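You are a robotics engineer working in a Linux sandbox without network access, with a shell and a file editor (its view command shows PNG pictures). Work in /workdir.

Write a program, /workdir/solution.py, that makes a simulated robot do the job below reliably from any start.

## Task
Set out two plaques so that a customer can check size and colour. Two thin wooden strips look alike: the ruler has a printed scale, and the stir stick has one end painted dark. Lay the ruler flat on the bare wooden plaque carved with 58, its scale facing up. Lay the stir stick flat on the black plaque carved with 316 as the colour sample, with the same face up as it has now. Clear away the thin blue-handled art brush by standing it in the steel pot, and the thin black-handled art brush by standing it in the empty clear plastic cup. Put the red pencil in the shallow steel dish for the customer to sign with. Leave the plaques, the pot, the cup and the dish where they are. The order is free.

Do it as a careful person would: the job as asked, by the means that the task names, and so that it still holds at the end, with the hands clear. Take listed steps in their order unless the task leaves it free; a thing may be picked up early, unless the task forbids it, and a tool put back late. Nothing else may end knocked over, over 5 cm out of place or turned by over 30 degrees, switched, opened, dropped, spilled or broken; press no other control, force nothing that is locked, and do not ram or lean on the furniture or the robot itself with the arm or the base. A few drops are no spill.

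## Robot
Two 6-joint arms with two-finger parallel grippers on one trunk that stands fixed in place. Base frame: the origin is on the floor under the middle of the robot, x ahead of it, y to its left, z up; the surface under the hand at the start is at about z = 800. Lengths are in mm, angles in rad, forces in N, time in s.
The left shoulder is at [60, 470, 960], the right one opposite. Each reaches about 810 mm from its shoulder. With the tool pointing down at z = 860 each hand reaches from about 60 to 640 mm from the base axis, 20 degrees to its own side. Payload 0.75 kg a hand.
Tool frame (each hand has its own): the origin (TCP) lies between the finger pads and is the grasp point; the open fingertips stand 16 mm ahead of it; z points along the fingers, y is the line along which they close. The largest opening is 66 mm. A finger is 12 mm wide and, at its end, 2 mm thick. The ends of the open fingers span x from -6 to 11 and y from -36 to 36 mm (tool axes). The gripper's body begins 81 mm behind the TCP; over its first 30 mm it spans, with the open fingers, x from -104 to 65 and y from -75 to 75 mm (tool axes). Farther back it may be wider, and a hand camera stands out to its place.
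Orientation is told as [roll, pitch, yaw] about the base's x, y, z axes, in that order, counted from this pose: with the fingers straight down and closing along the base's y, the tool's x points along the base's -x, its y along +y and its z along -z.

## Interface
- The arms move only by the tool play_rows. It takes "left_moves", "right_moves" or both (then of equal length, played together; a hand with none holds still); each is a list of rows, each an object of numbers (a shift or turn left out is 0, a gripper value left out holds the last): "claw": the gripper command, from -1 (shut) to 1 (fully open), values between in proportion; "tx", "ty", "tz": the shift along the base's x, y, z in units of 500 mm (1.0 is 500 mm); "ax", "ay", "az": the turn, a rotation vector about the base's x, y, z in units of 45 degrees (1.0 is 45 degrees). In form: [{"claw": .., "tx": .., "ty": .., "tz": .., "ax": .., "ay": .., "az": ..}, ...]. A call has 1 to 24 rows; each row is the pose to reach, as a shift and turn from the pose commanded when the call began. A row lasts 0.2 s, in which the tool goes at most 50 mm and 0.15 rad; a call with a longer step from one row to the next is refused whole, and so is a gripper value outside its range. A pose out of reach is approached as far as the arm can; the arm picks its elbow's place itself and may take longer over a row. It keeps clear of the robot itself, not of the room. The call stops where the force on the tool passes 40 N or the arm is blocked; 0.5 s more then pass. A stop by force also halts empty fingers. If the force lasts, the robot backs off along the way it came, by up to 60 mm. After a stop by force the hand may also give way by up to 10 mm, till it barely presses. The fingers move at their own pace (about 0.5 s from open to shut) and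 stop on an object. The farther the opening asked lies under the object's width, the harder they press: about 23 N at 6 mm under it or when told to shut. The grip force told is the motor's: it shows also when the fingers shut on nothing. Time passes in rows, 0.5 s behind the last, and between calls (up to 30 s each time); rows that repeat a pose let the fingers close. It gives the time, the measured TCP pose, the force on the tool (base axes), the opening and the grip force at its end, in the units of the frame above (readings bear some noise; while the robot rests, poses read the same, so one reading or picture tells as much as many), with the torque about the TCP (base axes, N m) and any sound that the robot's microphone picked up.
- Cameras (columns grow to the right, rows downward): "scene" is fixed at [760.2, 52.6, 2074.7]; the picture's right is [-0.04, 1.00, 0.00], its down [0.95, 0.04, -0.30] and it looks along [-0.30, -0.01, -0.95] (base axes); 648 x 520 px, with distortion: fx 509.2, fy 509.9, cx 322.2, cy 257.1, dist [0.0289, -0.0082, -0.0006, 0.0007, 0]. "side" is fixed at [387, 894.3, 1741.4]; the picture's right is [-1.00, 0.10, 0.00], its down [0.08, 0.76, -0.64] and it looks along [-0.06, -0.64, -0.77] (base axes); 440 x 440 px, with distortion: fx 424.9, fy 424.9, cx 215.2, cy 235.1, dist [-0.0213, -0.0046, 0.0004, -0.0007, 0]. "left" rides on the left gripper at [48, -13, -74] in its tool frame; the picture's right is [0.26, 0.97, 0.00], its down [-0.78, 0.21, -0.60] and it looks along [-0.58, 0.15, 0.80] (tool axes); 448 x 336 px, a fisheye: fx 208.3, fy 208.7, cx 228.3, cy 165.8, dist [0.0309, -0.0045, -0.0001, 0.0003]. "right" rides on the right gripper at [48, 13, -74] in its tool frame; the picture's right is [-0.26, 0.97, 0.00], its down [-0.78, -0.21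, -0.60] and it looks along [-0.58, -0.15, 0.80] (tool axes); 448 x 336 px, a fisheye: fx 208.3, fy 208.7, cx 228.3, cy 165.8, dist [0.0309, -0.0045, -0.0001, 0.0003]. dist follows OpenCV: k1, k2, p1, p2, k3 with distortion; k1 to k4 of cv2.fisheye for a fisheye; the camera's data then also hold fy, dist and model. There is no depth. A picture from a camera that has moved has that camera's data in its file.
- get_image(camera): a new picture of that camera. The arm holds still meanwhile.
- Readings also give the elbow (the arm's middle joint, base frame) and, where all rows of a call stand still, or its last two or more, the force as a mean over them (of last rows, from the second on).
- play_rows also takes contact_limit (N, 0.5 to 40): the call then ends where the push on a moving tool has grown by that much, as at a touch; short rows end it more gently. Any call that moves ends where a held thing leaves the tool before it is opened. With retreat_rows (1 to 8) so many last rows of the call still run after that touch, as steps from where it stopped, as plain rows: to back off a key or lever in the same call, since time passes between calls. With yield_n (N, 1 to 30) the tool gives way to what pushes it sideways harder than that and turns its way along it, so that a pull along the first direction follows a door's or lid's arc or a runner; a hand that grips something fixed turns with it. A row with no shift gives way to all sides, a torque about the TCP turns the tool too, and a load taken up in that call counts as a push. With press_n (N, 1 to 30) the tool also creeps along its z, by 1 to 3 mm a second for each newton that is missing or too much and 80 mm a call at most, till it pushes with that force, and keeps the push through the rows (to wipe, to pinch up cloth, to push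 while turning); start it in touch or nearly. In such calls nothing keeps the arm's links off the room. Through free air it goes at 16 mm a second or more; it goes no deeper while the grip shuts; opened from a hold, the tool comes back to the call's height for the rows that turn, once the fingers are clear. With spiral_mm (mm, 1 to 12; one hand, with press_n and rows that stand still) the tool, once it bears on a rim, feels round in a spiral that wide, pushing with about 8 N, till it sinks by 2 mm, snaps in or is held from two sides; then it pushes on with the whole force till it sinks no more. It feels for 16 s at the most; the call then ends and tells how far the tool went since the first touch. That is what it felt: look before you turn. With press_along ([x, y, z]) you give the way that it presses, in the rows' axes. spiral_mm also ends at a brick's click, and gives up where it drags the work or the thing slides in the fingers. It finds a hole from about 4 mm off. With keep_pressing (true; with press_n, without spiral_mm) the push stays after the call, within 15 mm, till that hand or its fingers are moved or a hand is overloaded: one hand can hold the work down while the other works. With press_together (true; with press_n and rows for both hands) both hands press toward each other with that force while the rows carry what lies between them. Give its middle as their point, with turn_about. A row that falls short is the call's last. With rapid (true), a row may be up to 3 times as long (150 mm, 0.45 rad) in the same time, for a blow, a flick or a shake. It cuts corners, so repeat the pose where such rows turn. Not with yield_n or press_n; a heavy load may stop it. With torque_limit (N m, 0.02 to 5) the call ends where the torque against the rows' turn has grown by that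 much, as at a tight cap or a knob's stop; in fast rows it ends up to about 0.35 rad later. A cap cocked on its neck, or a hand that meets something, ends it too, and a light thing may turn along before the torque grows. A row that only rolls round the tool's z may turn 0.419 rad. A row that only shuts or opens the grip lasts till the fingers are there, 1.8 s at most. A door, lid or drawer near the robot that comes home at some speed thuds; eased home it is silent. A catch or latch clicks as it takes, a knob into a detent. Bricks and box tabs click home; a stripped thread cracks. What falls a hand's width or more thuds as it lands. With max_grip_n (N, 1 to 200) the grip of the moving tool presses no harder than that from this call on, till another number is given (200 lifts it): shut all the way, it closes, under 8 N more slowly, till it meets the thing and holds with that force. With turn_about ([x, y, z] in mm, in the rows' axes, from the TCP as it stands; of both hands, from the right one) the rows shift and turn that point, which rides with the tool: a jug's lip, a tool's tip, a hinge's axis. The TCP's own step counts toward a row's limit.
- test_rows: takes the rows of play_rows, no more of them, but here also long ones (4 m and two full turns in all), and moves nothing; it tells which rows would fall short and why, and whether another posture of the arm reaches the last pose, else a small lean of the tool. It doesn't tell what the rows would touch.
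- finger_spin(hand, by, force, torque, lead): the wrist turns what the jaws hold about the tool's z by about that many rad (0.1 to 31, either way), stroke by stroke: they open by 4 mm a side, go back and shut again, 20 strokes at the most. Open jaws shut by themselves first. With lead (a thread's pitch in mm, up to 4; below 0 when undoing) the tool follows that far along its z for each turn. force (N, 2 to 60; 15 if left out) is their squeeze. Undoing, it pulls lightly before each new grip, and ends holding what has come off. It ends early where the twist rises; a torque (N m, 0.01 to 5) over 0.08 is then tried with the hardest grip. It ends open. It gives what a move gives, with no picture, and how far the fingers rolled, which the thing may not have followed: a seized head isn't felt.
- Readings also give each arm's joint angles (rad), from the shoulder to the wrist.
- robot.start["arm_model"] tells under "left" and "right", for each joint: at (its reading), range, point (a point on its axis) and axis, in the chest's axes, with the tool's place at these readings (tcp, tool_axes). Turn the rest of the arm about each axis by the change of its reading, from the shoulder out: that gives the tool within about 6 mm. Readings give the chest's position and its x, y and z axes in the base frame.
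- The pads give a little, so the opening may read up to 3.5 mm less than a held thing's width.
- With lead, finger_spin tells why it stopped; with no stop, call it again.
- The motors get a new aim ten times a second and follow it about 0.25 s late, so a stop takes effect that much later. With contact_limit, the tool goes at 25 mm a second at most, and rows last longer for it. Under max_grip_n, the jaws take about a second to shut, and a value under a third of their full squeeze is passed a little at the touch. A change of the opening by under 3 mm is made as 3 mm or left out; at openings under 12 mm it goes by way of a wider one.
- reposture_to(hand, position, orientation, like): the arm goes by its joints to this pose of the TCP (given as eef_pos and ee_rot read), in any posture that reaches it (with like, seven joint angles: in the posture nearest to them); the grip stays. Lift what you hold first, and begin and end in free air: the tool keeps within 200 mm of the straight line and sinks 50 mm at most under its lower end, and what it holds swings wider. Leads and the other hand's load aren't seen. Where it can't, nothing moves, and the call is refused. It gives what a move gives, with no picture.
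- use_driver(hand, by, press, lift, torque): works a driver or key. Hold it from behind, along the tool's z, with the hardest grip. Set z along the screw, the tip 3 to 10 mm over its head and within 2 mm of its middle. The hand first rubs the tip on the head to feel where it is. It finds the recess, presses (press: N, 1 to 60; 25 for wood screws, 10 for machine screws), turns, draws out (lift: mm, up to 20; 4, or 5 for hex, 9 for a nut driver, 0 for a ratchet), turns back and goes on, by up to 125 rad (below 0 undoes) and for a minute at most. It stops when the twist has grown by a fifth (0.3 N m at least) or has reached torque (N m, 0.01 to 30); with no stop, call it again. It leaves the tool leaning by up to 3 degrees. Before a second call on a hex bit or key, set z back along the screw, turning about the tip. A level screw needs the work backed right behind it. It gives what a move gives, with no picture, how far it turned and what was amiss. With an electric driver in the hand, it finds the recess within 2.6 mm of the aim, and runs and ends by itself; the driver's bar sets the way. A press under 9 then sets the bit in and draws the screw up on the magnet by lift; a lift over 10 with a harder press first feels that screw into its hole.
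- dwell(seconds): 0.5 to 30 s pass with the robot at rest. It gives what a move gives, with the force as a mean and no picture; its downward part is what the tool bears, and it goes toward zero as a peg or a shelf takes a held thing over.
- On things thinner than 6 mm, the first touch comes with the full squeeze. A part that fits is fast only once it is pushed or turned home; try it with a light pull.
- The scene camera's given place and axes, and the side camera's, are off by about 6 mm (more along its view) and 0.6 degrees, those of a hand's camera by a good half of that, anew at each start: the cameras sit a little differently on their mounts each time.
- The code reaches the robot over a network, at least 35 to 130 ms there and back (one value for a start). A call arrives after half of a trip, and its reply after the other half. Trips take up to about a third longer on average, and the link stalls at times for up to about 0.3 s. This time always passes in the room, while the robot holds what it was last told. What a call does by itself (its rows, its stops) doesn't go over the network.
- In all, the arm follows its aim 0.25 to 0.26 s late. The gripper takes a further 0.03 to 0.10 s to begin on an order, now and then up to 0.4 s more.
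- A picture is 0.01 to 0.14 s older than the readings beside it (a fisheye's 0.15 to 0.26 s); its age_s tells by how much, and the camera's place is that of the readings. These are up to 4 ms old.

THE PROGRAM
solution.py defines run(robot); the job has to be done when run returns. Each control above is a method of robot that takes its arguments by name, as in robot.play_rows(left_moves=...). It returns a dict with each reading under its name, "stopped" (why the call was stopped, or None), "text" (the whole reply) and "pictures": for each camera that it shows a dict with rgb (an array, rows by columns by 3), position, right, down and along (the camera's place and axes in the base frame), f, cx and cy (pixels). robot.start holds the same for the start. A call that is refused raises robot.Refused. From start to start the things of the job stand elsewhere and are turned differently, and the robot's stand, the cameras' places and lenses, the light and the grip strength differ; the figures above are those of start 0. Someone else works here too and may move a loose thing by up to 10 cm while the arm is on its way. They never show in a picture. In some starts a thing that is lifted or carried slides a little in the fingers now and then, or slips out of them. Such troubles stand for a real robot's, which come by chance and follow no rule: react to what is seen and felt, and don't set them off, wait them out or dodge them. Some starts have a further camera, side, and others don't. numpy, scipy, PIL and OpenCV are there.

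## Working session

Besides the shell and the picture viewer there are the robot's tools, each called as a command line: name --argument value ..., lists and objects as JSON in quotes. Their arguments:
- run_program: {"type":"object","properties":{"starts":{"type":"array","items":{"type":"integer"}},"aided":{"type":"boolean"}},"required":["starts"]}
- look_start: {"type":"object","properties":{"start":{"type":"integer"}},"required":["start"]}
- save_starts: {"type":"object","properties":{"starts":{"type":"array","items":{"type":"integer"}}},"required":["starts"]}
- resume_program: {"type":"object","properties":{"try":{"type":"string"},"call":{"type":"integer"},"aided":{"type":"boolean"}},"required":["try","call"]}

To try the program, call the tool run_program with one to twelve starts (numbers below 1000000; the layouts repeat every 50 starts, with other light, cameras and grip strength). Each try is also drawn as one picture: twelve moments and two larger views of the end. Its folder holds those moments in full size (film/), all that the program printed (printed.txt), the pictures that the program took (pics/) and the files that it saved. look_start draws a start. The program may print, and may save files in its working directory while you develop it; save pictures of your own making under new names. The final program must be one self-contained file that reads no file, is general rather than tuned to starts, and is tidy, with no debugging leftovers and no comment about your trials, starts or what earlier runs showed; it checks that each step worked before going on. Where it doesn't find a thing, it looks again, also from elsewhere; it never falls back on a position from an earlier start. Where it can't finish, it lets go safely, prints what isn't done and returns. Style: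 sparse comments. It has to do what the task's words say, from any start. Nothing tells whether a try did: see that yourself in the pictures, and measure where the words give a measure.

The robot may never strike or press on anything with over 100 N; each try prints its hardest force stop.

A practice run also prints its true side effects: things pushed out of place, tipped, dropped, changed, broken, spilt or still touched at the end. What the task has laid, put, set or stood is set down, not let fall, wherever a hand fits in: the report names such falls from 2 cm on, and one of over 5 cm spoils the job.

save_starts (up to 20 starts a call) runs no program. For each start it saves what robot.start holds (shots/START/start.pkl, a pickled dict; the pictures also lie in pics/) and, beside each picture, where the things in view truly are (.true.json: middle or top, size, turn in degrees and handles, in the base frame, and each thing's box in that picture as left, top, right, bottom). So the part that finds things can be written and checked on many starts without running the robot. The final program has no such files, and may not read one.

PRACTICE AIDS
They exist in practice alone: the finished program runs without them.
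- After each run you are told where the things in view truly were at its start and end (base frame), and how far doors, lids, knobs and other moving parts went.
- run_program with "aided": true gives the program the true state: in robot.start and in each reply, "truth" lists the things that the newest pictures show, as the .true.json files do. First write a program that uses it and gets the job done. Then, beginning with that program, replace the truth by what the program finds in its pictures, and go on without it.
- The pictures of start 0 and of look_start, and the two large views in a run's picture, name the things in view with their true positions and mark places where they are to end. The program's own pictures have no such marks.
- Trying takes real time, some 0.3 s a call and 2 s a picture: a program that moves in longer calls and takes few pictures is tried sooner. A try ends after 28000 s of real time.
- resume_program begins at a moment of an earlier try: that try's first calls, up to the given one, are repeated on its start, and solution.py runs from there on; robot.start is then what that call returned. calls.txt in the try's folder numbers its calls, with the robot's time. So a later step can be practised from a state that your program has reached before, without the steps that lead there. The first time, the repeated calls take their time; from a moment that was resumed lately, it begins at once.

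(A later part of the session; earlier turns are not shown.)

```bash
cd /workdir; cat src/d_world.py
```

```text
# ---------------------------------------------------------------- what is known, refined by every picture

def spread(shift_mm, turn_degrees):
    return np.r_[np.broadcast_to(shift_mm, 3), np.radians(np.broadcast_to(turn_degrees, 3))]


@dataclasses.dataclass
class Match:
    """How much of an outline was found in a picture, and how much of it should have been in view."""

    found: float = 0.0
    expected: float = 0.0

    @property
    def share(self):
        return self.found / max(self.expected, 1e-9)

    def confirms(self, share, least):
        return self.expected >= least and self.share >= share

    def refutes(self, share, least):
        return self.expected >= least and self.share < share


class World:
    """A Kalman filter over the things' poses, the cameras' mounts and the errors of the arms' readings."""

    ARM = np.r_[np.radians([1.3, 0.4, 0.4, 4.0, 2.4, 2.8]), 7, 7, 3]
    DRIFT = spread(1.6, 0.35)
    IN_HAND = spread([2.0, 0.25, 1.0], [2.5, 1.2, 0.4])
    CREEP = spread([1.5, 0.05, 0.5], [0.5, 0.7, 0.1])
    SLIDE = spread([9, 0.05, 1.5], [1, 10, 0.1])
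    FOUND = np.array([5.0, 5.0, 0.03])
    UNSTEADY = np.array([0.3, 0.3, 0.001])

    def __init__(self, mounts):
        self.things = make_things()
        self.mounts = mounts
        self.readings, self.openings, self.grips = {}, {}, {}
        self.held = dict.fromkeys(SIDE)
        self.aligned = set()
        sigmas = {"scene": spread([5, 5, 10], 0.5), "fringe": [0.25]}
        for hand in SIDE:
            sigmas.update({(hand, "arm"): self.ARM, (hand, "drift"): self.DRIFT,
                           (hand, "mount"): spread(3.2, 0.2), (hand, "grip"): self.IN_HAND})
        sigmas.update(dict.fromkeys(self.things, self.FOUND))
        ends = np.cumsum([len(sigma) for sigma in sigmas.values()])
        self.at = {key: slice(end - len(sigma), end) for (key, sigma), end in zip(sigmas.items(), ends)}
        self.x = np.zeros(ends[-1])
        self.P = np.diag(np.concatenate(list(sigmas.values())) ** 2)
        self.rng = np.random.default_rng(0)
        # The joints' offsets mostly cancel at the fingertips where the tool points down.
        for hand, place in itertools.product(SIDE, ([350, 400, 900], [450, 150, 900])):
            rows = self.error_rows(hand, joints_for(hand, Pose(np.multiply(place, [1, -SIDE[hand], 1]), DOWN)))
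            self.measure(rows[:3], np.zeros(3), 5.0)

    def measure(self, rows, surprise, noise):
        gain = self.P @ rows.T @ np.linalg.inv(rows @ self.P @ rows.T + noise ** 2 * np.eye(len(rows)))
        self.x = self.x + gain @ surprise
        self.P = self.P - gain @ rows @ self.P

    def reset(self, key, value, sigma):
        part = self.at[key]
        self.x[part] = value
        self.P[part, :] = self.P[:, part] = 0
        self.P[part, part] = np.diag(np.square(sigma))

    def loosen(self, key, sigma):
        self.P[self.at[key], self.at[key]] += np.diag(np.square(sigma))

    def state(self):
        return self.x.copy(), self.P.copy()

    def restore(self, state):
        self.x, self.P = state[0].copy(), state[1].copy()
        self.refresh()

    def put(self, thing, place, seat=FLAT):
        """Starts to follow a thing at (x, y, yaw)."""
        self.reset(thing.name, place, self.FOUND)
        thing.seat, thing.settled = seat, False
        thing.pose = Pose([*place[:2], 0], rot_z(place[2])) @ seat

    def seat(self, thing, place):
        """How a fallen thing comes to rest at (x, y, yaw): with its middle as low as what lies under it allows."""
        end, side = thing.length / 2 - 5, max(thing.width / 2 - 5, 0)
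        x, y = combinations(np.linspace(-end, end, 61), (-side, side))
        flat = Pose([*place[:2], TABLE], rot_z(place[2]))
        eye, heights = flat.p + 1e5 * UP, np.zeros(len(x))
        for under in self.known():
            # A rod bears it only by passing under its middle line.
            points = flat.place(vectors(x, 0 if isinstance(under, Rod) else y, 0))
            beside = isinstance(under, Vessel) and norm(points - under.pose.p).min() > under.foot - 5
            if under is not thing and not isinstance(under, Border) and not beside:
                heights = np.maximum(heights, norm(points - eye) - under.crossing(eye, unit(points - eye)))
        bounds = [(0, None), (None, None), (None, None) if side else (0, 0)]
        z, along, across = optimize.linprog([1, 0, 0], -vectors(1, x, y), -heights, bounds=bounds).x
        return Pose((TABLE + z) * UP, rot_y(-np.arctan(along)) @ rot_x(np.arctan(across)))

    def take(self, hand, thing):
        """The jaws centre what they grip, and turn it into line."""
        grip = self.tool(hand).inverse() @ thing.pose
        R = rot_z(-np.arctan(grip.R[1, 0] / grip.R[0, 0])) @ grip.R
        self.held[hand], self.grips[hand] = thing, Pose([grip.p[0], -R[1, 2] * thing.height / 2, grip.p[2]], R)
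        self.reset((hand, "grip"), 0, self.IN_HAND)

    def grip(self, hand):
        """The held thing's pose in the tool frame."""
        slide = self.x[self.at[hand, "grip"]]
        return Pose(slide[:3], rot(slide[3:])) @ self.grips[hand]

    def swing(self, hand):
        """How far the held thing has turned between the fingers since it was taken."""
        return abs(self.x[self.at[hand, "grip"]][4])

    def error_rows(self, hand, joints):
        """How the true tool lies off the read one, as a twist that is linear in the state."""
        tools = tool_at(hand, joints + 1e-5 * np.eye(7, 6))
        turns = np.column_stack([tools[6].twist_to(tools[joint]) for joint in range(6)]) * 1e5
        rows = np.zeros((6, len(self.x)))
        rows[:, self.at[hand, "arm"]] = np.hstack([turns, np.eye(6, 3)])
        rows[:, self.at[hand, "drift"]] = np.eye(6)
        return rows

    def joints(self, hand):
        return joints_for(hand, self.readings[hand])

    def tool(self, hand):
        return self.readings[hand].twisted(self.error_rows(hand, self.joints(hand)) @ self.x)

    def reading_for(self, hand, tool):
        """The joint angles that are read when the tool truly has this pose."""
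        joints = joints_for(hand, tool)
        for _ in range(3):
            joints = joints_for(hand, tool.twisted(-self.error_rows(hand, joints) @ self.x))
        return joints

    def footing(self, hand):
        """How far the arm's foot stands from where its readings put it."""
        return self.x[self.at[hand, "arm"]][6:]

    def known(self):
        return [thing for thing in self.things.values() if thing.pose]

    def lying(self):
        return [thing for thing in self.known() if not thing.settled and thing not in self.held.values()]

    def refresh(self):
        for thing in self.lying():
            x, y, yaw = self.x[self.at[thing.name]]
            thing.pose = Pose([x, y, 0], rot_z(yaw)) @ thing.seat
        for hand, thing in self.held.items():
            if thing:
                thing.pose = self.tool(hand) @ self.grip(hand)

    def moved(self, hand, reading):
        """Part of a reading's error changes with the posture, so what was learnt of it fades along the way."""
        if hand in self.readings:
            twist = self.readings[hand].twist_to(reading)
            keep = np.exp(-norm(twist[:3]) / 500 - norm(twist[3:]) / 2.5)
            part = self.at[hand, "drift"]
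            self.x[part] *= keep
            self.P[part, :] *= keep
            self.P[:, part] *= keep
            self.loosen((hand, "drift"), self.DRIFT * np.sqrt(1 - keep ** 2))
        self.readings[hand] = reading
        self.refresh()

    def arm(self, hand):
        return arm_balls(hand, joints_for(hand, self.tool(hand)), self.openings[hand])

    def true_view(self, camera, view):
        if camera in SIDE:
            return view.at(self.tool(camera) @ self.mounts[camera].twisted(self.x[self.at[camera, "mount"]]))
        return view.at(view.pose.twisted(self.x[self.at[camera]]))

    def sight(self, camera, view):
        """A test that tells which points the camera sees past the arms."""
        arms = [self.arm(hand) for hand in SIDE if hand != camera]
        covered = finger_mask(view, self.tool(camera), self.openings[camera]) if camera in SIDE else None

        def sees(points):
            pixels, offsets = view.project(points), points - view.pose.p
            seen = view.shows(pixels)
            if covered is not None:
                column, row = np.where(seen[:, None], pixels, 0).astype(int).T
                seen &= ~covered[row, column]
            for middles, radii in arms:
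                seen &= first_hit(view.pose.p, unit(offsets), middles, radii + 4) > norm(offsets) + 15
            return seen
        return sees

    def standing_out(self, view, thing, edges):
        """The edge points that nothing hides and that stand out from what lies behind them."""
        offsets = edges.point + 3 * edges.out - view.pose.p
        rays = unit(offsets)
        met = np.min([np.where(rays[:, 2] < -0.15, np.inf, 1e6)] + [
            neighbour.crossing(view.pose.p, rays) for neighbour in self.known() if neighbour is not thing], 0)
        plain = np.isinf(met) | (edges.kind == Edges.MARK) | isinstance(thing, Vessel)
        if thing in self.held.values() or thing.seat.p[2] > TABLE + 1:
            edges.kind[~plain] = Edges.ANY
            plain[:] = True
        return edges[plain & (met > norm(offsets) - 3)]

    def expected(self, camera, view, things):
        """The edge points that the picture should show, and whose they are."""
        sees, parts, owners = self.sight(camera, view), [], []
        for thing in things:
            if not thing.settled and not (thing in self.held.values() and thing is not self.held.get(camera)):
                edges = thing.edges(view)
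                parts.append(self.standing_out(view, thing, edges[sees(edges.point)]))
                owners += [thing.name] * len(parts[-1].point)
        if camera in self.aligned and not self.held[camera] and self.openings[camera] > 15:
            tool, tips = self.tool(camera), finger_edges(self.openings[camera])
            parts.append(Edges(tool.place(tips.point), tips.along @ tool.R.T, tips.out @ tool.R.T, tips.mix))
            owners += ["fingers"] * len(tips.point)
        return (Edges.join(parts), np.array(owners)) if owners else (None, None)

    def edge_search(self, camera, view, things):
        """For every expected edge point its pixel, its normal and how it shifts along that with the state."""
        edges, owners = self.expected(camera, view, things)
        if edges is None:
            return None
        pixels = view.project(edges.point)
        slopes = np.stack([view.project(edges.point + 0.1 * axis) - pixels for axis in np.eye(3)], -1) * 10
        along = np.einsum("nij,nj->ni", slopes, edges.along)
        normal = unit(along[:, ::-1] * [1, -1])
        normal *= np.sign(dots(np.einsum("nij,nj->ni", slopes, edges.out), normal))[:, None]
        pull = np.einsum("ni,nij->nj", normal, slopes)

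        def twist_rows(centre, axes=np.eye(3)):
            return np.hstack([pull @ axes, np.cross(edges.point - centre, pull) @ axes])

        J = np.zeros((len(pixels), len(self.x)))
        J[:, self.at["fringe"]] = ((edges.kind <= Edges.END) & (owners != "fingers"))[:, None]
        for thing in self.lying():
            J[:, self.at[thing.name]] = twist_rows(thing.pose.p)[:, [0, 1, 5]] * (owners == thing.name)[:, None]
        if camera in SIDE:
            tool, held = self.tool(camera), owners == getattr(self.held[camera], "name", "")
            fixed = ~held & (owners != "fingers")
            J -= (twist_rows(tool.p) * fixed[:, None]) @ self.error_rows(camera, self.joints(camera))
            J[:, self.at[camera, "grip"]] = twist_rows(tool.p, tool.R) * held[:, None]
            J[:, self.at[camera, "mount"]] = -twist_rows(view.pose.p, tool.R)
        else:
            J[:, self.at[camera]] = -twist_rows(view.pose.p)
        pixels = pixels + normal * (J[:, self.at["fringe"]] @ self.x[self.at["fringe"]])[:, None]
        return EdgeSearch(view, edges, owners, pixels, normal, along, J, norm(pull))

    def align(self, hand, view):
        """Fits the camera's mount to the fingertips alone; it stays in doubt until their whole outline is found."""
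        doubt = self.P.copy()
        self.aligned.add(hand)
        if not self.fit(hand, view, [])["fingers"].confirms(0.9, 10):
            self.aligned.remove(hand)
            self.P = doubt

    def look(self, camera, view):
        """Learns from a picture. A held thing counts as having slid only if that fits the picture clearly better."""
        thing = self.held.get(camera)
        if not thing:
            if camera in SIDE and camera not in self.aligned:
                self.align(camera, view)
            return self.fit(camera, view, self.known())
        before, outcomes = self.state(), []
        for sigma in (self.CREEP, self.SLIDE):
            self.restore(before)
            self.loosen((camera, "grip"), sigma)
            outcomes.append((self.fit(camera, view, self.known()), self.state()))
        steady, slid = (seen[thing.name] for seen, _ in outcomes)
        seen, state = outcomes[int(slid.confirms(max(0.85, steady.share + 0.08), 6))]
        self.restore(state)
        return seen

    def look_at(self, hand, view, thing):
        """Like look, with an eye on one thing. Where its sides fit and its ends don't, a wider search may do better."""
        before, outcomes = self.state(), []
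        for doubt in (2, 10):
            self.restore(before)
            self.loosen(thing.name, [doubt, doubt, 0.005])
            seen = self.look(hand, view)
            outcomes.append((seen[thing.name, "ends"].found, seen, self.state()))
            if not (seen[thing.name].confirms(0.7, 8) and seen[thing.name, "ends"].refutes(0.65, 5)):
                break
        _, seen, state = outcomes[-1 if outcomes[-1][0] > outcomes[0][0] + 1 else 0]
        self.restore(state)
        return seen

    def fit(self, camera, view, things):
        """Fits the state to a picture. Gives, for each thing in view, how much of its outline was there."""
        self.reset("fringe", 0, [0.25])
        for thing in self.lying():
            self.loosen(thing.name, self.UNSTEADY)
        before, doubt, P = self.x.copy(), self.P, self.P
        inverse = np.linalg.inv(self.P)
        for step, reach in enumerate((None, None, 5, 3, 2, 2)):
            search = self.edge_search(camera, self.true_view(camera, view), things)
            if search is None:
                self.x = before
                self.refresh()
                return collections.defaultdict(Match)
            if reach is None:
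                self.x = self.x + search.best_shift(doubt / 9 ** step, self.rng)
            else:
                offset, firm = search.nearest_edges(reach)
                change = np.zeros_like(self.x)
                for _ in range(5):
                    agree = firm / (1 + ((offset - search.J @ change) / (search.noise * reach / 2)) ** 2) ** 2
                    weight = agree * search.weight / search.noise ** 2
                    P = np.linalg.inv(inverse + search.J.T @ (weight[:, None] * search.J))
                    change = P @ (search.J.T @ (weight * offset) + inverse @ (before - self.x))
                self.x = self.x + change
            self.refresh()
        self.P = (P + P.T) / 2
        there = firm * (np.abs(offset - search.J @ change) < np.where(search.across, 2.5, 1.6) * search.noise)
        parts = {}
        for name in set(search.owners):
            parts[name] = search.owners == name
            parts[name, "ends"], parts[name, "sides"] = parts[name] & search.across, parts[name] & ~search.across
        return collections.defaultdict(Match, {key: Match(there[part] @ search.weight[part], search.weight[part].sum())
                                               for key, part in parts.items()})


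class EdgeSearch:
    """Looks for the picture's edges across the expected ones."""

    def __init__(self, view, edges, owners, pixels, normal, along, J, scale):
        self.view, self.edges, self.owners = view, edges, owners
        self.pixels, self.normal, self.along, self.J = pixels, normal, along, J
        self.across = (edges.kind == Edges.END) | (edges.kind == Edges.MARK)
        self.weight = np.where(self.across, 1, np.clip(1.3 * norm(along), 0.02, 1))
        self.noise = np.hypot(np.where(edges.kind >= Edges.FAINT, 0.9, 0.6), 0.25 * scale)

    def strengths(self, reach):
        """Edge strength every half pixel across the outline; 1 is just clear of the picture's grain."""
        offsets = np.arange(-reach - 2, reach + 2.1, 0.5)
        sideways = self.along * np.minimum(2, 2 / np.maximum(norm(self.along)[:, None], 1e-6))
        pixels = self.pixels[:, None] + offsets[:, None] * self.normal[:, None]
        colours = sum(self.view.colours(pixels + k * sideways[:, None]) for k in (-1, -0.5, 0, 0.5, 1)) / 5
        slopes = 2 * ndimage.gaussian_filter1d(colours, 1.6, order=1, axis=1)
        slope, kind = dots(slopes, self.edges.mix[:, None]), self.edges.kind[:, None]
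        return offsets, np.select(
            [kind == Edges.SIDE, kind == Edges.END, kind == Edges.MARK, kind == Edges.FAINT],
            [slope / 2.5, slope / 4, np.maximum(slope / 4, norm(slopes) / 16), np.abs(slope) / 0.8], norm(slopes) / 5)

    def best_shift(self, doubt, rng):
        """A random search along the most doubtful ways of the state, for when the outlines may be far off."""
        root, shares = np.linalg.cholesky(doubt), self.weight / self.weight.sum()
        _, sizes, ways = np.linalg.svd(np.sqrt(shares)[:, None] * self.J @ root, full_matrices=False)
        if sizes[0] < 0.8:
            return 0
        modes = root @ ways[:min(9, (sizes > 0.25).sum())].T
        effect = self.J @ modes
        blur = max(1.0, sizes[0] / 2.5)
        offsets, strength = self.strengths(int(min(45, 4 * sizes[0] + 4)))
        strength = np.clip(strength / 2.5 - 0.2, 0, 1)
        mean, scatter, rows = np.zeros(modes.shape[1]), np.eye(modes.shape[1]), np.arange(len(effect))
        for width in np.geomspace(blur, 0.7, 8):
            wide = ndimage.gaussian_filter1d(ndimage.maximum_filter1d(strength, int(width) * 2 + 1), 1.5 * width)
            tries = mean + rng.standard_normal((1500, len(mean))) @ np.linalg.cholesky(scatter).T
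            index = np.clip(((tries @ effect.T - offsets[0]) * 2 + 0.5).astype(int), 0, len(offsets) - 1)
            score = wide[rows, index] @ self.weight - 0.5 * dots(tries, tries)
            best = tries[np.argsort(-score)[:80]]
            mean, scatter = best.mean(0), 1.2 * np.atleast_2d(np.cov(best.T)) + 1e-6 * np.eye(len(mean))
        return modes @ mean

    def nearest_edges(self, reach):
        offsets, strength = self.strengths(reach)
        left, middle, right = strength[:, 2:-4], strength[:, 3:-3], strength[:, 4:-2]
        peak = (middle >= left) & (middle > right) & (middle > 1)
        pick = (peak * np.sqrt(np.abs(middle)) * np.exp(-0.5 * (offsets[3:-3] / reach) ** 2)).argmax(1)
        a, b, c = (values[np.arange(len(pick)), pick] for values in (left, middle, right))
        fine = np.clip((a - c) / np.minimum(2 * (a - 2 * b + c), -1e-6), -0.5, 0.5)
        return offsets[3:-3][pick] + fine / 2, peak.any(1).astype(float)
```

```bash
cd /workdir; cat src/e_plan.py; cat src/f_arm.py
```

```text
# ---------------------------------------------------------------- choosing grasps, places and ways

HOVER, PLATFORM_FRONT = 100.0, 175.0
PARKED = {hand: Pose([105, -225 * side, 1100], rot_z(1.39 * side) @ DOWN) for hand, side in SIDE.items()}


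class Setback(Exception):
    """A step did not work out, so the table has to be looked over again."""


@dataclasses.dataclass
class Plan:
    """grasp: the tool in the thing's frame; goal: the thing in the target's frame; entry: from there to the way in."""

    cost: float
    hand: str
    thing: Thing
    target: Thing
    grasp: Pose
    goal: Pose = None
    entry: np.ndarray = None
    means: str = "carry"


def jaw_gap(thing):
    return thing.width + (16 if isinstance(thing, Slab) else 19)


def is_deep(target):
    return isinstance(target, Vessel) and target.height > target.rim


def table_spot(pose):
    spot = Thing("table")
    spot.pose = pose
    return spot


@contextlib.contextmanager
def supposing(thing, pose):
    start, thing.pose = thing.pose, pose
    try:
        yield
    finally:
        thing.pose = start


def cheapest(plans):
    return min(filter(None, plans), key=lambda plan: plan.cost, default=None)


def grasp_at(spot, pitch, turn, lean=0):
    """The tool in a thing's frame, fingertips on the ground. Where room is short, it leans and stands aside."""
    R = rot_x(-lean) @ rot_z(turn) @ rot_y(pitch) @ DOWN
    return Pose(vectors(spot, 40 * lean, 4.9 * np.abs(np.sin(pitch)) + 14 * np.abs(lean)) - R @ FINGERTIP, R)


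def lowest_tip(tools, opening):
    """The height of the lowest corner of the fingertips."""
    return tools.place(FINGERTIP + combinations((-4.9, 4.9), (-opening / 2, opening / 2), [0]).T)[..., 2].min(-1)


def grasps(thing, target):
    """The ways to grasp a thing, and what each costs."""
    pitches, turns, leans = np.radians([-30, -20, -10, 0, 10, 20, 30]), (0, np.pi), (0, -0.1, 0.1)
    if isinstance(thing, Slab):
        spot, pitch, turn, lean = combinations(np.arange(-120, 121, 15), pitches * 0.75, turns, [0])
        cost = (spot / 25) ** 2 + (pitch / 0.1) ** 2
    elif is_deep(target):
        spot, pitch, turn, lean = combinations((5, 15, 25, 35, 47), pitches, turns, leans)
        cost = ((spot - 15) / 8) ** 2 + (pitch / 0.3) ** 2 + 4 * (turn == 0)
    else:
        spot, pitch, turn, lean = combinations(np.arange(-50, 51, 12.5), pitches, turns, leans)
        cost = ((spot + 15 * np.cos(turn)) / 22) ** 2 + (pitch / 0.25) ** 2
    return grasp_at(spot, pitch, turn, lean), cost + 6 * (lean != 0)


def somersault(strip, grasp):
    """Tool poses in a strip's frame: three raise it by one end till it hangs, the rest lay it on its other face."""
    spot, half = grasp.place(FINGERTIP)[0], strip.length / 2
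    radius, angles = abs(spot) + half, np.linspace(0.35, np.pi / 2, 10)
    x = np.r_[abs(spot) - 20, abs(spot) - 70, [40] * 7, half - radius * np.sin(angles)]
    z = np.r_[120, 220, [radius + 18] * 7, radius * np.cos(angles) + 3]
    swing = np.r_[0, 0, np.linspace(0, 0.9, 7), 0.9 - 0.7 * ramp(angles, 1, np.pi / 2)]
    R = rot_y(-np.sign(spot) * swing) @ grasp.R
    return Pose(vectors(np.sign(spot) * x, 0, z) - R @ FINGERTIP, R)


def goals(thing, target):
    """Poses in the target's frame at which to let the thing go, the ways in and what each costs."""
    if isinstance(target, Slab):
        tilts = np.radians(np.arange(-21, 22, 7))
        along, across, tilt, turn = combinations((-20, 0, 20), np.arange(-30, 31, 10), tilts, (0, np.pi))
        height = target.height + 2.5 + (thing.width / 2 + 7) * np.abs(np.sin(tilt))
        poses = Pose(vectors(along, across, height), rot_x(tilt) @ rot_z(turn))
        return poses, vectors(0 * along, 0, 35), (along / 25) ** 2 + (across / 16) ** 2 + (tilt / 0.2) ** 2
    if not isinstance(target, Vessel):
        return Pose([[0, 0, 2]], np.eye(3)), vectors(0, 0, [35]), np.zeros(1)
    headings = np.linspace(0, 2 * np.pi, 24, endpoint=False)
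    if is_deep(target):
        heading, turn = combinations(headings, [0])
        foot, depth = np.array([13 - target.foot, 0, 12]), target.height - 12
        slope = np.arctan2(depth, target.foot + target.rim - 30)
        entry = rot_z(heading) @ np.array([-0.7 * foot[0], 0, depth + 30])
    else:
        heading, turn = combinations(headings, (0, np.pi))
        foot = np.array([22 - target.foot, 0, 12])
        slope = np.arctan2(target.height - 3, target.foot + target.rim - 24)
        entry = vectors(0 * heading, 0, target.height + 15)
    leaning = Pose(rot_z(heading) @ foot, rot_z(heading) @ rot_y(-slope))
    return leaning @ Pose(vectors(thing.length / 2, 0 * turn, -thing.height / 2), rot_z(turn)), entry, 0 * heading


def between(start, end, step):
    """Poses along the straight line, without the first."""
    twist = start.twist_to(end)
    count = int(norm(twist[:3]) / step) + 1
    return [start.twisted(twist * share) for share in np.arange(1, count + 1) / count]


def stack(poses):
    return Pose(np.stack([pose.p for pose in poses]), np.stack([pose.R for pose in poses]))


def sweep(hand, stops, shift, turn):
    """Joint angles from stop to stop, in steps that move the tool by no more than shift and turn."""
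    steps = []
    for start, end in zip(stops, stops[1:]):
        tools = tool_at(hand, np.linspace(start, end, 13))
        turns = np.arccos(np.clip((dots(tools.R[1:], tools.R[:-1]).sum(-1) - 1) / 2, -1, 1))
        count = int(12 * max(norm(np.diff(tools.p, axis=0)).max() / shift, turns.max() / turn)) + 1
        steps += list(np.linspace(start, end, count + 1)[1:])
    return np.array(steps)


def raised(hand, tool, height):
    """The pose lifted to that height, drawn in and tilted as far as the arm's reach and joints ask."""
    wrist = tool.p + (height - tool.p[2]) * UP - HAND * tool.R[:, 2] - shoulder(hand)
    excess = max(0, norm(wrist[:2]) - np.sqrt(max(580 ** 2 - wrist[2] ** 2, 0)))
    joints = joints_for(hand, Pose(np.r_[tool.p[:2] - excess * unit(wrist[:2]), height], tool.R))
    return tool_at(hand, np.minimum(joints, HIGHEST + 0.03))


def crowding(gap):
    return np.where(gap > 2.5, (np.maximum(16 - gap, 0) / 4) ** 2, np.inf)


class Planner:
    def __init__(self, world):
        self.world = world
        self.setbacks = collections.Counter()
        self.platform_front = PLATFORM_FRONT
        self.rng = np.random.default_rng(0)

    def effort(self, hand, tools):
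        return strain(joints_for(hand, tools.shifted(-self.world.footing(hand))))

    def gaps(self, points, ignore=()):
        """How far each point is from the things, the robot's platform and the arms' feet."""
        x, y, z = np.moveaxis(points, -1, 0)
        radial = np.hypot(x - shoulder("left")[0], np.abs(y) - shoulder("left")[1])
        gaps = np.min([np.hypot(np.maximum(beside, 0), np.maximum(z - top, 0))
                       for beside, top in ((x - self.platform_front, 835), (radial - 112, 905), (radial - 65, 990))], 0)
        for thing in self.world.known():
            if thing not in ignore and not isinstance(thing, Border):
                gaps = np.minimum(gaps, thing.distance(points))
        return gaps

    def clearance(self, hand, joints, opening, thing=None, grip=None, touching=None):
        """The narrowest gap in each posture. With touching, the fingertips and load may meet that and the table."""
        middles, radii = arm_balls(hand, joints, opening)
        big = radii > 10
        fine, fine_radii, bulk = middles[..., ~big, :], radii[~big], middles[..., big, :]
        if grip:
            load, load_radii = thing.balls()
            fine = np.concatenate([fine, (tool_at(hand, joints) @ grip).place(load)], -2)
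            fine_radii = np.r_[fine_radii, load_radii]
        fine_gaps = self.gaps(fine, (thing, touching))
        if touching is None:
            fine_gaps = np.minimum(fine_gaps, fine[..., 2] - TABLE)
        idle, idle_radii = self.world.arm(other(hand))
        bulk_gaps = np.minimum.reduce([
            self.gaps(bulk, [thing]), bulk[..., 2] - TABLE,
            (norm(bulk[..., None, :] - idle[idle_radii > 22]) - idle_radii[idle_radii > 22]).min(-1) - 15])
        return np.minimum((fine_gaps - fine_radii).min(-1), (bulk_gaps - radii[big]).min(-1) - 3)

    def bed(self, thing):
        """The plaque on which a thing lies flat, or else the thing itself."""
        plaques = [under for under in self.world.known() if getattr(under, "jagged", 0) and thing.pose.R[2, 2] > 0.995
                   and thing.pose.p[2] > TABLE + under.height - 3 and under.distance(thing.pose.p) < 10]
        return plaques[0] if plaques else thing

    def descent_cost(self, hand, thing, tools, opening):
        steps = tools[:, None].shifted(np.outer([0, 12, 30, 60, HOVER], UP))
        gap = self.clearance(hand, joints_for(hand, steps), opening, thing, touching=self.bed(thing)).min(-1)
        efforts = self.effort(hand, steps)
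        possible = np.isfinite(efforts[:, 3]) & (lowest_tip(tools, opening) > TABLE - 2)
        return crowding(gap) + efforts[:, 0] + np.where(possible, 0, np.inf)

    def delivery_cost(self, hand, thing, target, tool, grip, entry):
        way_in = tool.shifted(np.outer(np.linspace(0, 1, 6), entry))
        way_out = tool.shifted(np.outer([0, -25, -50], tool.R[:, 2]))
        gap = min(self.clearance(hand, joints_for(hand, way_in), thing.width, thing, grip, target).min(),
                  self.clearance(hand, joints_for(hand, way_out), jaw_gap(thing) + 10, thing, touching=target).min())
        return crowding(gap - 4) + 0.5 * self.effort(hand, way_in).max() + 0.1 * self.effort(hand, way_out).max()

    def deliveries(self, hand, thing, target, holds, costs):
        """The cheapest plan that takes one of these grasps on to the target."""
        poses, entries, goal_costs = goals(thing, target)
        tools = (target.pose @ poses)[None] @ holds[:, None]
        swing = np.abs(joints_for(hand, tools) - joints_for(hand, thing.pose @ holds)[:, None])[..., 3:].sum(-1)
        total = costs[:, None] + goal_costs + self.effort(hand, tools) + 0.25 * swing
        best = None
        for index in np.argsort(total, axis=None)[:500]:
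            i, j = np.unravel_index(index, total.shape)
            if total[i, j] >= (best.cost if best else np.inf):
                break
            entry = target.pose.R @ entries[j]
            cost = total[i, j] + self.delivery_cost(hand, thing, target, tools[i, j], holds[i].inverse(), entry)
            if cost < (best.cost if best else np.inf):
                best = Plan(cost, hand, thing, target, holds[i], poses[j], entries[j])
        return best

    def direct(self, thing, target):
        holds, costs = grasps(thing, target)
        costs += self.rng.uniform(0, 3, len(costs)) * max(self.setbacks[thing] - 1, 0)
        plans = []
        for hand in SIDE:
            usable = np.flatnonzero(np.isfinite(self.effort(hand, thing.pose @ holds)))
            if len(usable):
                total = costs[usable] + self.descent_cost(hand, thing, thing.pose @ holds[usable], jaw_gap(thing))
                plans.append(self.deliveries(hand, thing, target, holds[usable], total))
        return cheapest(plans)

    def onward(self, hand, target):
        """The plan for a thing that is already in the hand."""
        holds = stack([self.world.grip(hand).inverse()])
        return self.deliveries(hand, self.world.held[hand], target, holds, np.zeros(1))

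    def free_spots(self, thing, top):
        """Empty places on the table for the thing, each as a target, with the room around it."""
        x, y, yaw = combinations(np.arange(260, 521, 30), np.arange(-560, 561, 30), np.radians(np.arange(0, 360, 30)))
        poses = Pose(vectors(x, y, TABLE), rot_z(yaw))
        points = poses.place(thing.balls()[0][::2])
        room = np.minimum(self.gaps(points, [thing]), top.room(thing)[top.cell(points)]).min(-1)
        return poses[room > 14], room[room > 14]

    def turn_over(self, thing, target):
        """The plan that turns a strip over, end for end, where it lies, best with more table beyond its free end."""
        plans, borders = [], [border for border in self.world.known() if isinstance(border, Border)]
        for hand, end, turn in itertools.product(SIDE, (-1, 1), (0, np.pi)):
            grasp = grasp_at(end * (thing.length / 2 - 13), 0.2 * end * np.cos(turn), turn)
            tools = thing.pose @ somersault(thing, grasp)
            gap = self.clearance(hand, joints_for(hand, tools), jaw_gap(thing), thing, touching=thing).min()
            swept = thing.pose.place(vectors(end * (thing.length / 2 + np.array([10, 50, 90])), 0, [20, 60, 100]))
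            beyond = thing.pose.place([-end * thing.length, 0, 0])
            cost = (self.descent_cost(hand, thing, stack([thing.pose @ grasp]), jaw_gap(thing))[0]
                    + self.effort(hand, tools).max() + crowding(gap - 3)
                    + crowding(self.gaps(swept, [thing]).min() - 15)
                    + 25 * any(border.pose.local(beyond)[1] < 0 for border in borders))
            if np.isfinite(cost) and thing.pose.p[2] < TABLE + 1:
                plans.append(Plan(cost, hand, thing, target, grasp, means="turn"))
        return cheapest(plans)

    def next_step(self, thing, target):
        return self.turn_over(thing, target) if thing.overturned else self.direct(thing, target)

    def relay(self, thing, target, top):
        """The first leg of the cheapest way to the target by way of a free spot on the table."""
        poses, room = self.free_spots(thing, top)
        holds, costs = grasps(thing, target)
        nearest = min(SIDE, key=lambda hand: norm(shoulder(hand) - target.pose.p))
        first = min(SIDE, key=lambda hand: norm(shoulder(hand) - thing.pose.p))
        easiest = np.argsort(costs)[:4]
        rough = (self.effort(nearest, poses[:, None] @ holds[easiest]) + costs[easiest]).min(-1)
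        rough += (np.maximum(norm(poses.p - shoulder(first)) - 540, 0) / 25) ** 2 + (np.maximum(50 - room, 0) / 12) ** 2
        rough += thing.overturned * (np.maximum(norm(poses.p - shoulder(nearest)) - 420, 0) / 20) ** 2
        best = None
        for index in np.argsort(rough + norm(poses.p - thing.pose.p) / 300)[:25]:
            leg = self.direct(thing, table_spot(poses[index]))
            with supposing(thing, poses[index]):
                rest = leg and self.next_step(thing, target)
            if rest:
                leg.cost += rest.cost + (max(50 - room[index], 0) / 12) ** 2 + 10
                best = cheapest([best, leg])
                if best.cost < 20:
                    break
        return best

    def drag(self, thing, target):
        """The plan that pulls a strip clear with the shut fingertips, where there is no room to grip it."""
        start, plans = Pose([*thing.pose.p[:2], TABLE], rot_z(thing.pose.yaw)), []
        turn, pitch = combinations((0, np.pi), (-0.2, 0, 0.2))
        R = start.R @ rot_z(turn) @ rot_y(pitch) @ DOWN
        tools = Pose(thing.pose.place(thing.height * UP) - R @ FINGERTIP, R)
        costs = {hand: self.descent_cost(hand, thing, tools, 0) + (pitch / 0.1) ** 2 for hand in SIDE}
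        hand = min(SIDE, key=lambda hand: costs[hand].min())
        for x, y in combinations((-45, 0, 45), (-40, -22, 0, 22, 40)).T:
            end = start @ Pose([x, y, 0], np.eye(3))
            gaps = self.gaps(stack([start] + between(start, end, 10)).place(thing.balls()[0]), [thing]).min(-1)
            with supposing(thing, end):
                rest = min(gaps) > min(gaps[0] - 1, 4) and end.p[0] > 265 and self.direct(thing, target)
            if rest and np.isfinite(costs[hand].min()):
                press = thing.pose.inverse() @ tools[costs[hand].argmin()]
                cost = costs[hand].min() + rest.cost + np.hypot(x, y) / 15 + 25
                plans.append(Plan(cost, hand, thing, target, press, end, end.p - start.p, "drag"))
        return cheapest(plans)

    def plan(self, thing, target, top):
        plan = self.next_step(thing, target)
        if not plan or plan.cost > 14:
            plan = cheapest([plan, self.relay(thing, target, top)])
        if not plan and isinstance(thing, Slab) and not self.direct(thing, target):
            plan = self.drag(thing, target)
        return plan

    def route(self, hand, end, opening):
        """Tool poses that lead to the end through free air, as low as is safe."""
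        world = self.world
        start, thing = world.tool(hand), world.held[hand]
        best, lowest = None, np.inf
        for rise in (None, 0, 25, 55, 90, 130, 180, 240, 300):
            stops = [end]
            if rise is not None:
                up, over = (raised(hand, pose, max(start.p[2], end.p[2]) + rise) for pose in (start, end))
                stops = between(start, up, 40) + [over] + between(over, end, 40)
            joints = sweep(hand, joints_for(hand, stack([start] + stops)), 14, 0.08)
            gaps = self.clearance(hand, joints, opening, thing, thing and world.grip(hand))
            cost = ((np.maximum(28 - gaps, 0) / 10) ** 4).sum() / 4 + (rise or 0) / 25 + 0.3 * (rise is not None)
            if cost < lowest and gaps.min() > min(3, gaps[0] - 2, gaps[-1] - 2) and joints[:, 4].min() > 0.15:
                best, lowest = stops, cost
        if best is None:
            raise Setback("no free way")
        return best


# ---------------------------------------------------------------- moving an arm

LIGHT_PUSH, BARE_TOUCH = 4, 1
ROW_UNITS = np.repeat([500, np.pi / 4], 3)


def read_pose(reply, hand):
    return Pose(reply[f"{hand}_eef_pos"], Rotation.from_euler("xyz", reply[f"{hand}_ee_rot"]).as_matrix() @ DOWN)


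class Arm:
    """Takes the tool to true poses, making up for the joints' offsets, sag and friction."""

    def __init__(self, robot, world, hand):
        self.robot, self.world, self.hand = robot, world, hand
        self.way = np.zeros(6)
        self.read(robot.start)

    def read(self, reply):
        self.squeezing = reply[f"{self.hand}_grip_force"] > 5
        self.world.openings[self.hand] = reply[f"{self.hand}_opening"]
        self.world.moved(self.hand, read_pose(reply, self.hand))

    @property
    def tool(self):
        return self.world.tool(self.hand)

    @property
    def opening(self):
        return self.world.openings[self.hand]

    def command_for(self, joints):
        """Each joint trails its command the way it last went, and the shoulder gives under the arm's weight."""
        load = norm((skeleton(self.hand, joints)[1] - shoulder(self.hand))[:2]) / 400
        friction = np.array([0.16, 0.35 + 0.65 * load, 0.36, 0.13, 0.16, 0.16])
        return joints + np.radians(self.way * friction - [0, 1.4 * load, 0, 0, 0, 0])

    def play(self, commands, opening=None, push=0, **options):
        """Plays joint angles as rows; the first stands for the pose commanded so far."""
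        if push:
            options.update(press_n=push, press_along=[0, 0, -1])
        tools = tool_at(self.hand, np.array(commands))
        for first in range(0, len(commands) - 1, 24):
            twists = [tools[first].twist_to(tool) / ROW_UNITS for tool in tools[first + 1:first + 25]]
            rows = [dict(zip(("tx", "ty", "tz", "ax", "ay", "az"), twist.tolist())) for twist in twists]
            if opening is not None:
                rows[0]["claw"] = float(np.clip(opening / 33 - 1, -1, 1))
            try:
                reply = self.robot.play_rows(**{f"{self.hand}_moves": rows}, **options)
            except self.robot.Refused as refusal:
                raise Setback(f"the {self.hand} arm refused a move: {refusal}") from refusal
            self.read(reply)
            stopped = reply["stopped"] or ("a pose was out of reach" if "out of reach" in reply["text"] else "")
            thing = self.world.held[self.hand]
            if thing and (self.opening < 0.45 * thing.width or "left the tool" in stopped):
                self.world.held[self.hand] = None
                raise Setback(f"the {thing.name} slipped out of the fingers")
            if stopped:
                raise Setback(f"the {self.hand} arm did not finish a move ({stopped})")

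    def follow(self, poses, step=20, opening=None, push=0):
        joints = self.world.joints(self.hand)
        stops = [self.command_for(joints)]
        for pose in poses:
            aim = np.clip(self.world.reading_for(self.hand, pose), *JOINT_ENDS)
            self.way = np.where(np.abs(aim - joints) > 0.003, np.sign(aim - joints), self.way)
            stops.append(self.command_for(aim))
            joints = aim
        self.play([stops[0], *sweep(self.hand, stops, step, step / 330), stops[-1]], opening, push)

    def stay(self, rows, opening=None, push=0, **options):
        self.play([self.world.joints(self.hand)] * (rows + 1), opening, push, **options)

    def slide(self, pose, step=20):
        self.follow(between(self.tool, pose, 30), step)

    def is_at(self, pose, tolerance):
        twist = self.tool.twist_to(pose)
        return (norm(twist[:2]) < tolerance and abs(twist[2]) < 1.5 * tolerance and norm(twist[3:]) < tolerance / 110)

    def settle(self, pose, tolerance, tries=5):
        for _ in range(tries):
            if not self.is_at(pose, tolerance):
                self.slide(pose)

    def touch(self, pose):
        """Goes down to the pose and feels on until the fingertips bear lightly."""
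        self.follow([pose.shifted(1.5 * UP)], step=6)
        for _ in range(4):
            before = self.tool.p[2]
            self.stay(4, push=LIGHT_PUSH)
            if before - self.tool.p[2] < 1:
                break

    def set_opening(self, opening, push=0):
        self.stay(3, opening, push)

    def grip(self):
        """Shuts the jaws; the fingertips may catch on the table on the way, which halts them."""
        for _ in range(3):
            with contextlib.suppress(Setback):
                return self.set_opening(0, BARE_TOUCH)
        raise Setback(f"the {self.hand} fingers do not shut")

    @contextlib.contextmanager
    def loose_grip(self):
        """Holds so lightly that the load pivots between the fingertips under its own weight."""
        try:
            self.stay(3, 0, max_grip_n=1)
            yield
        finally:
            self.stay(5, 0, max_grip_n=200)
```

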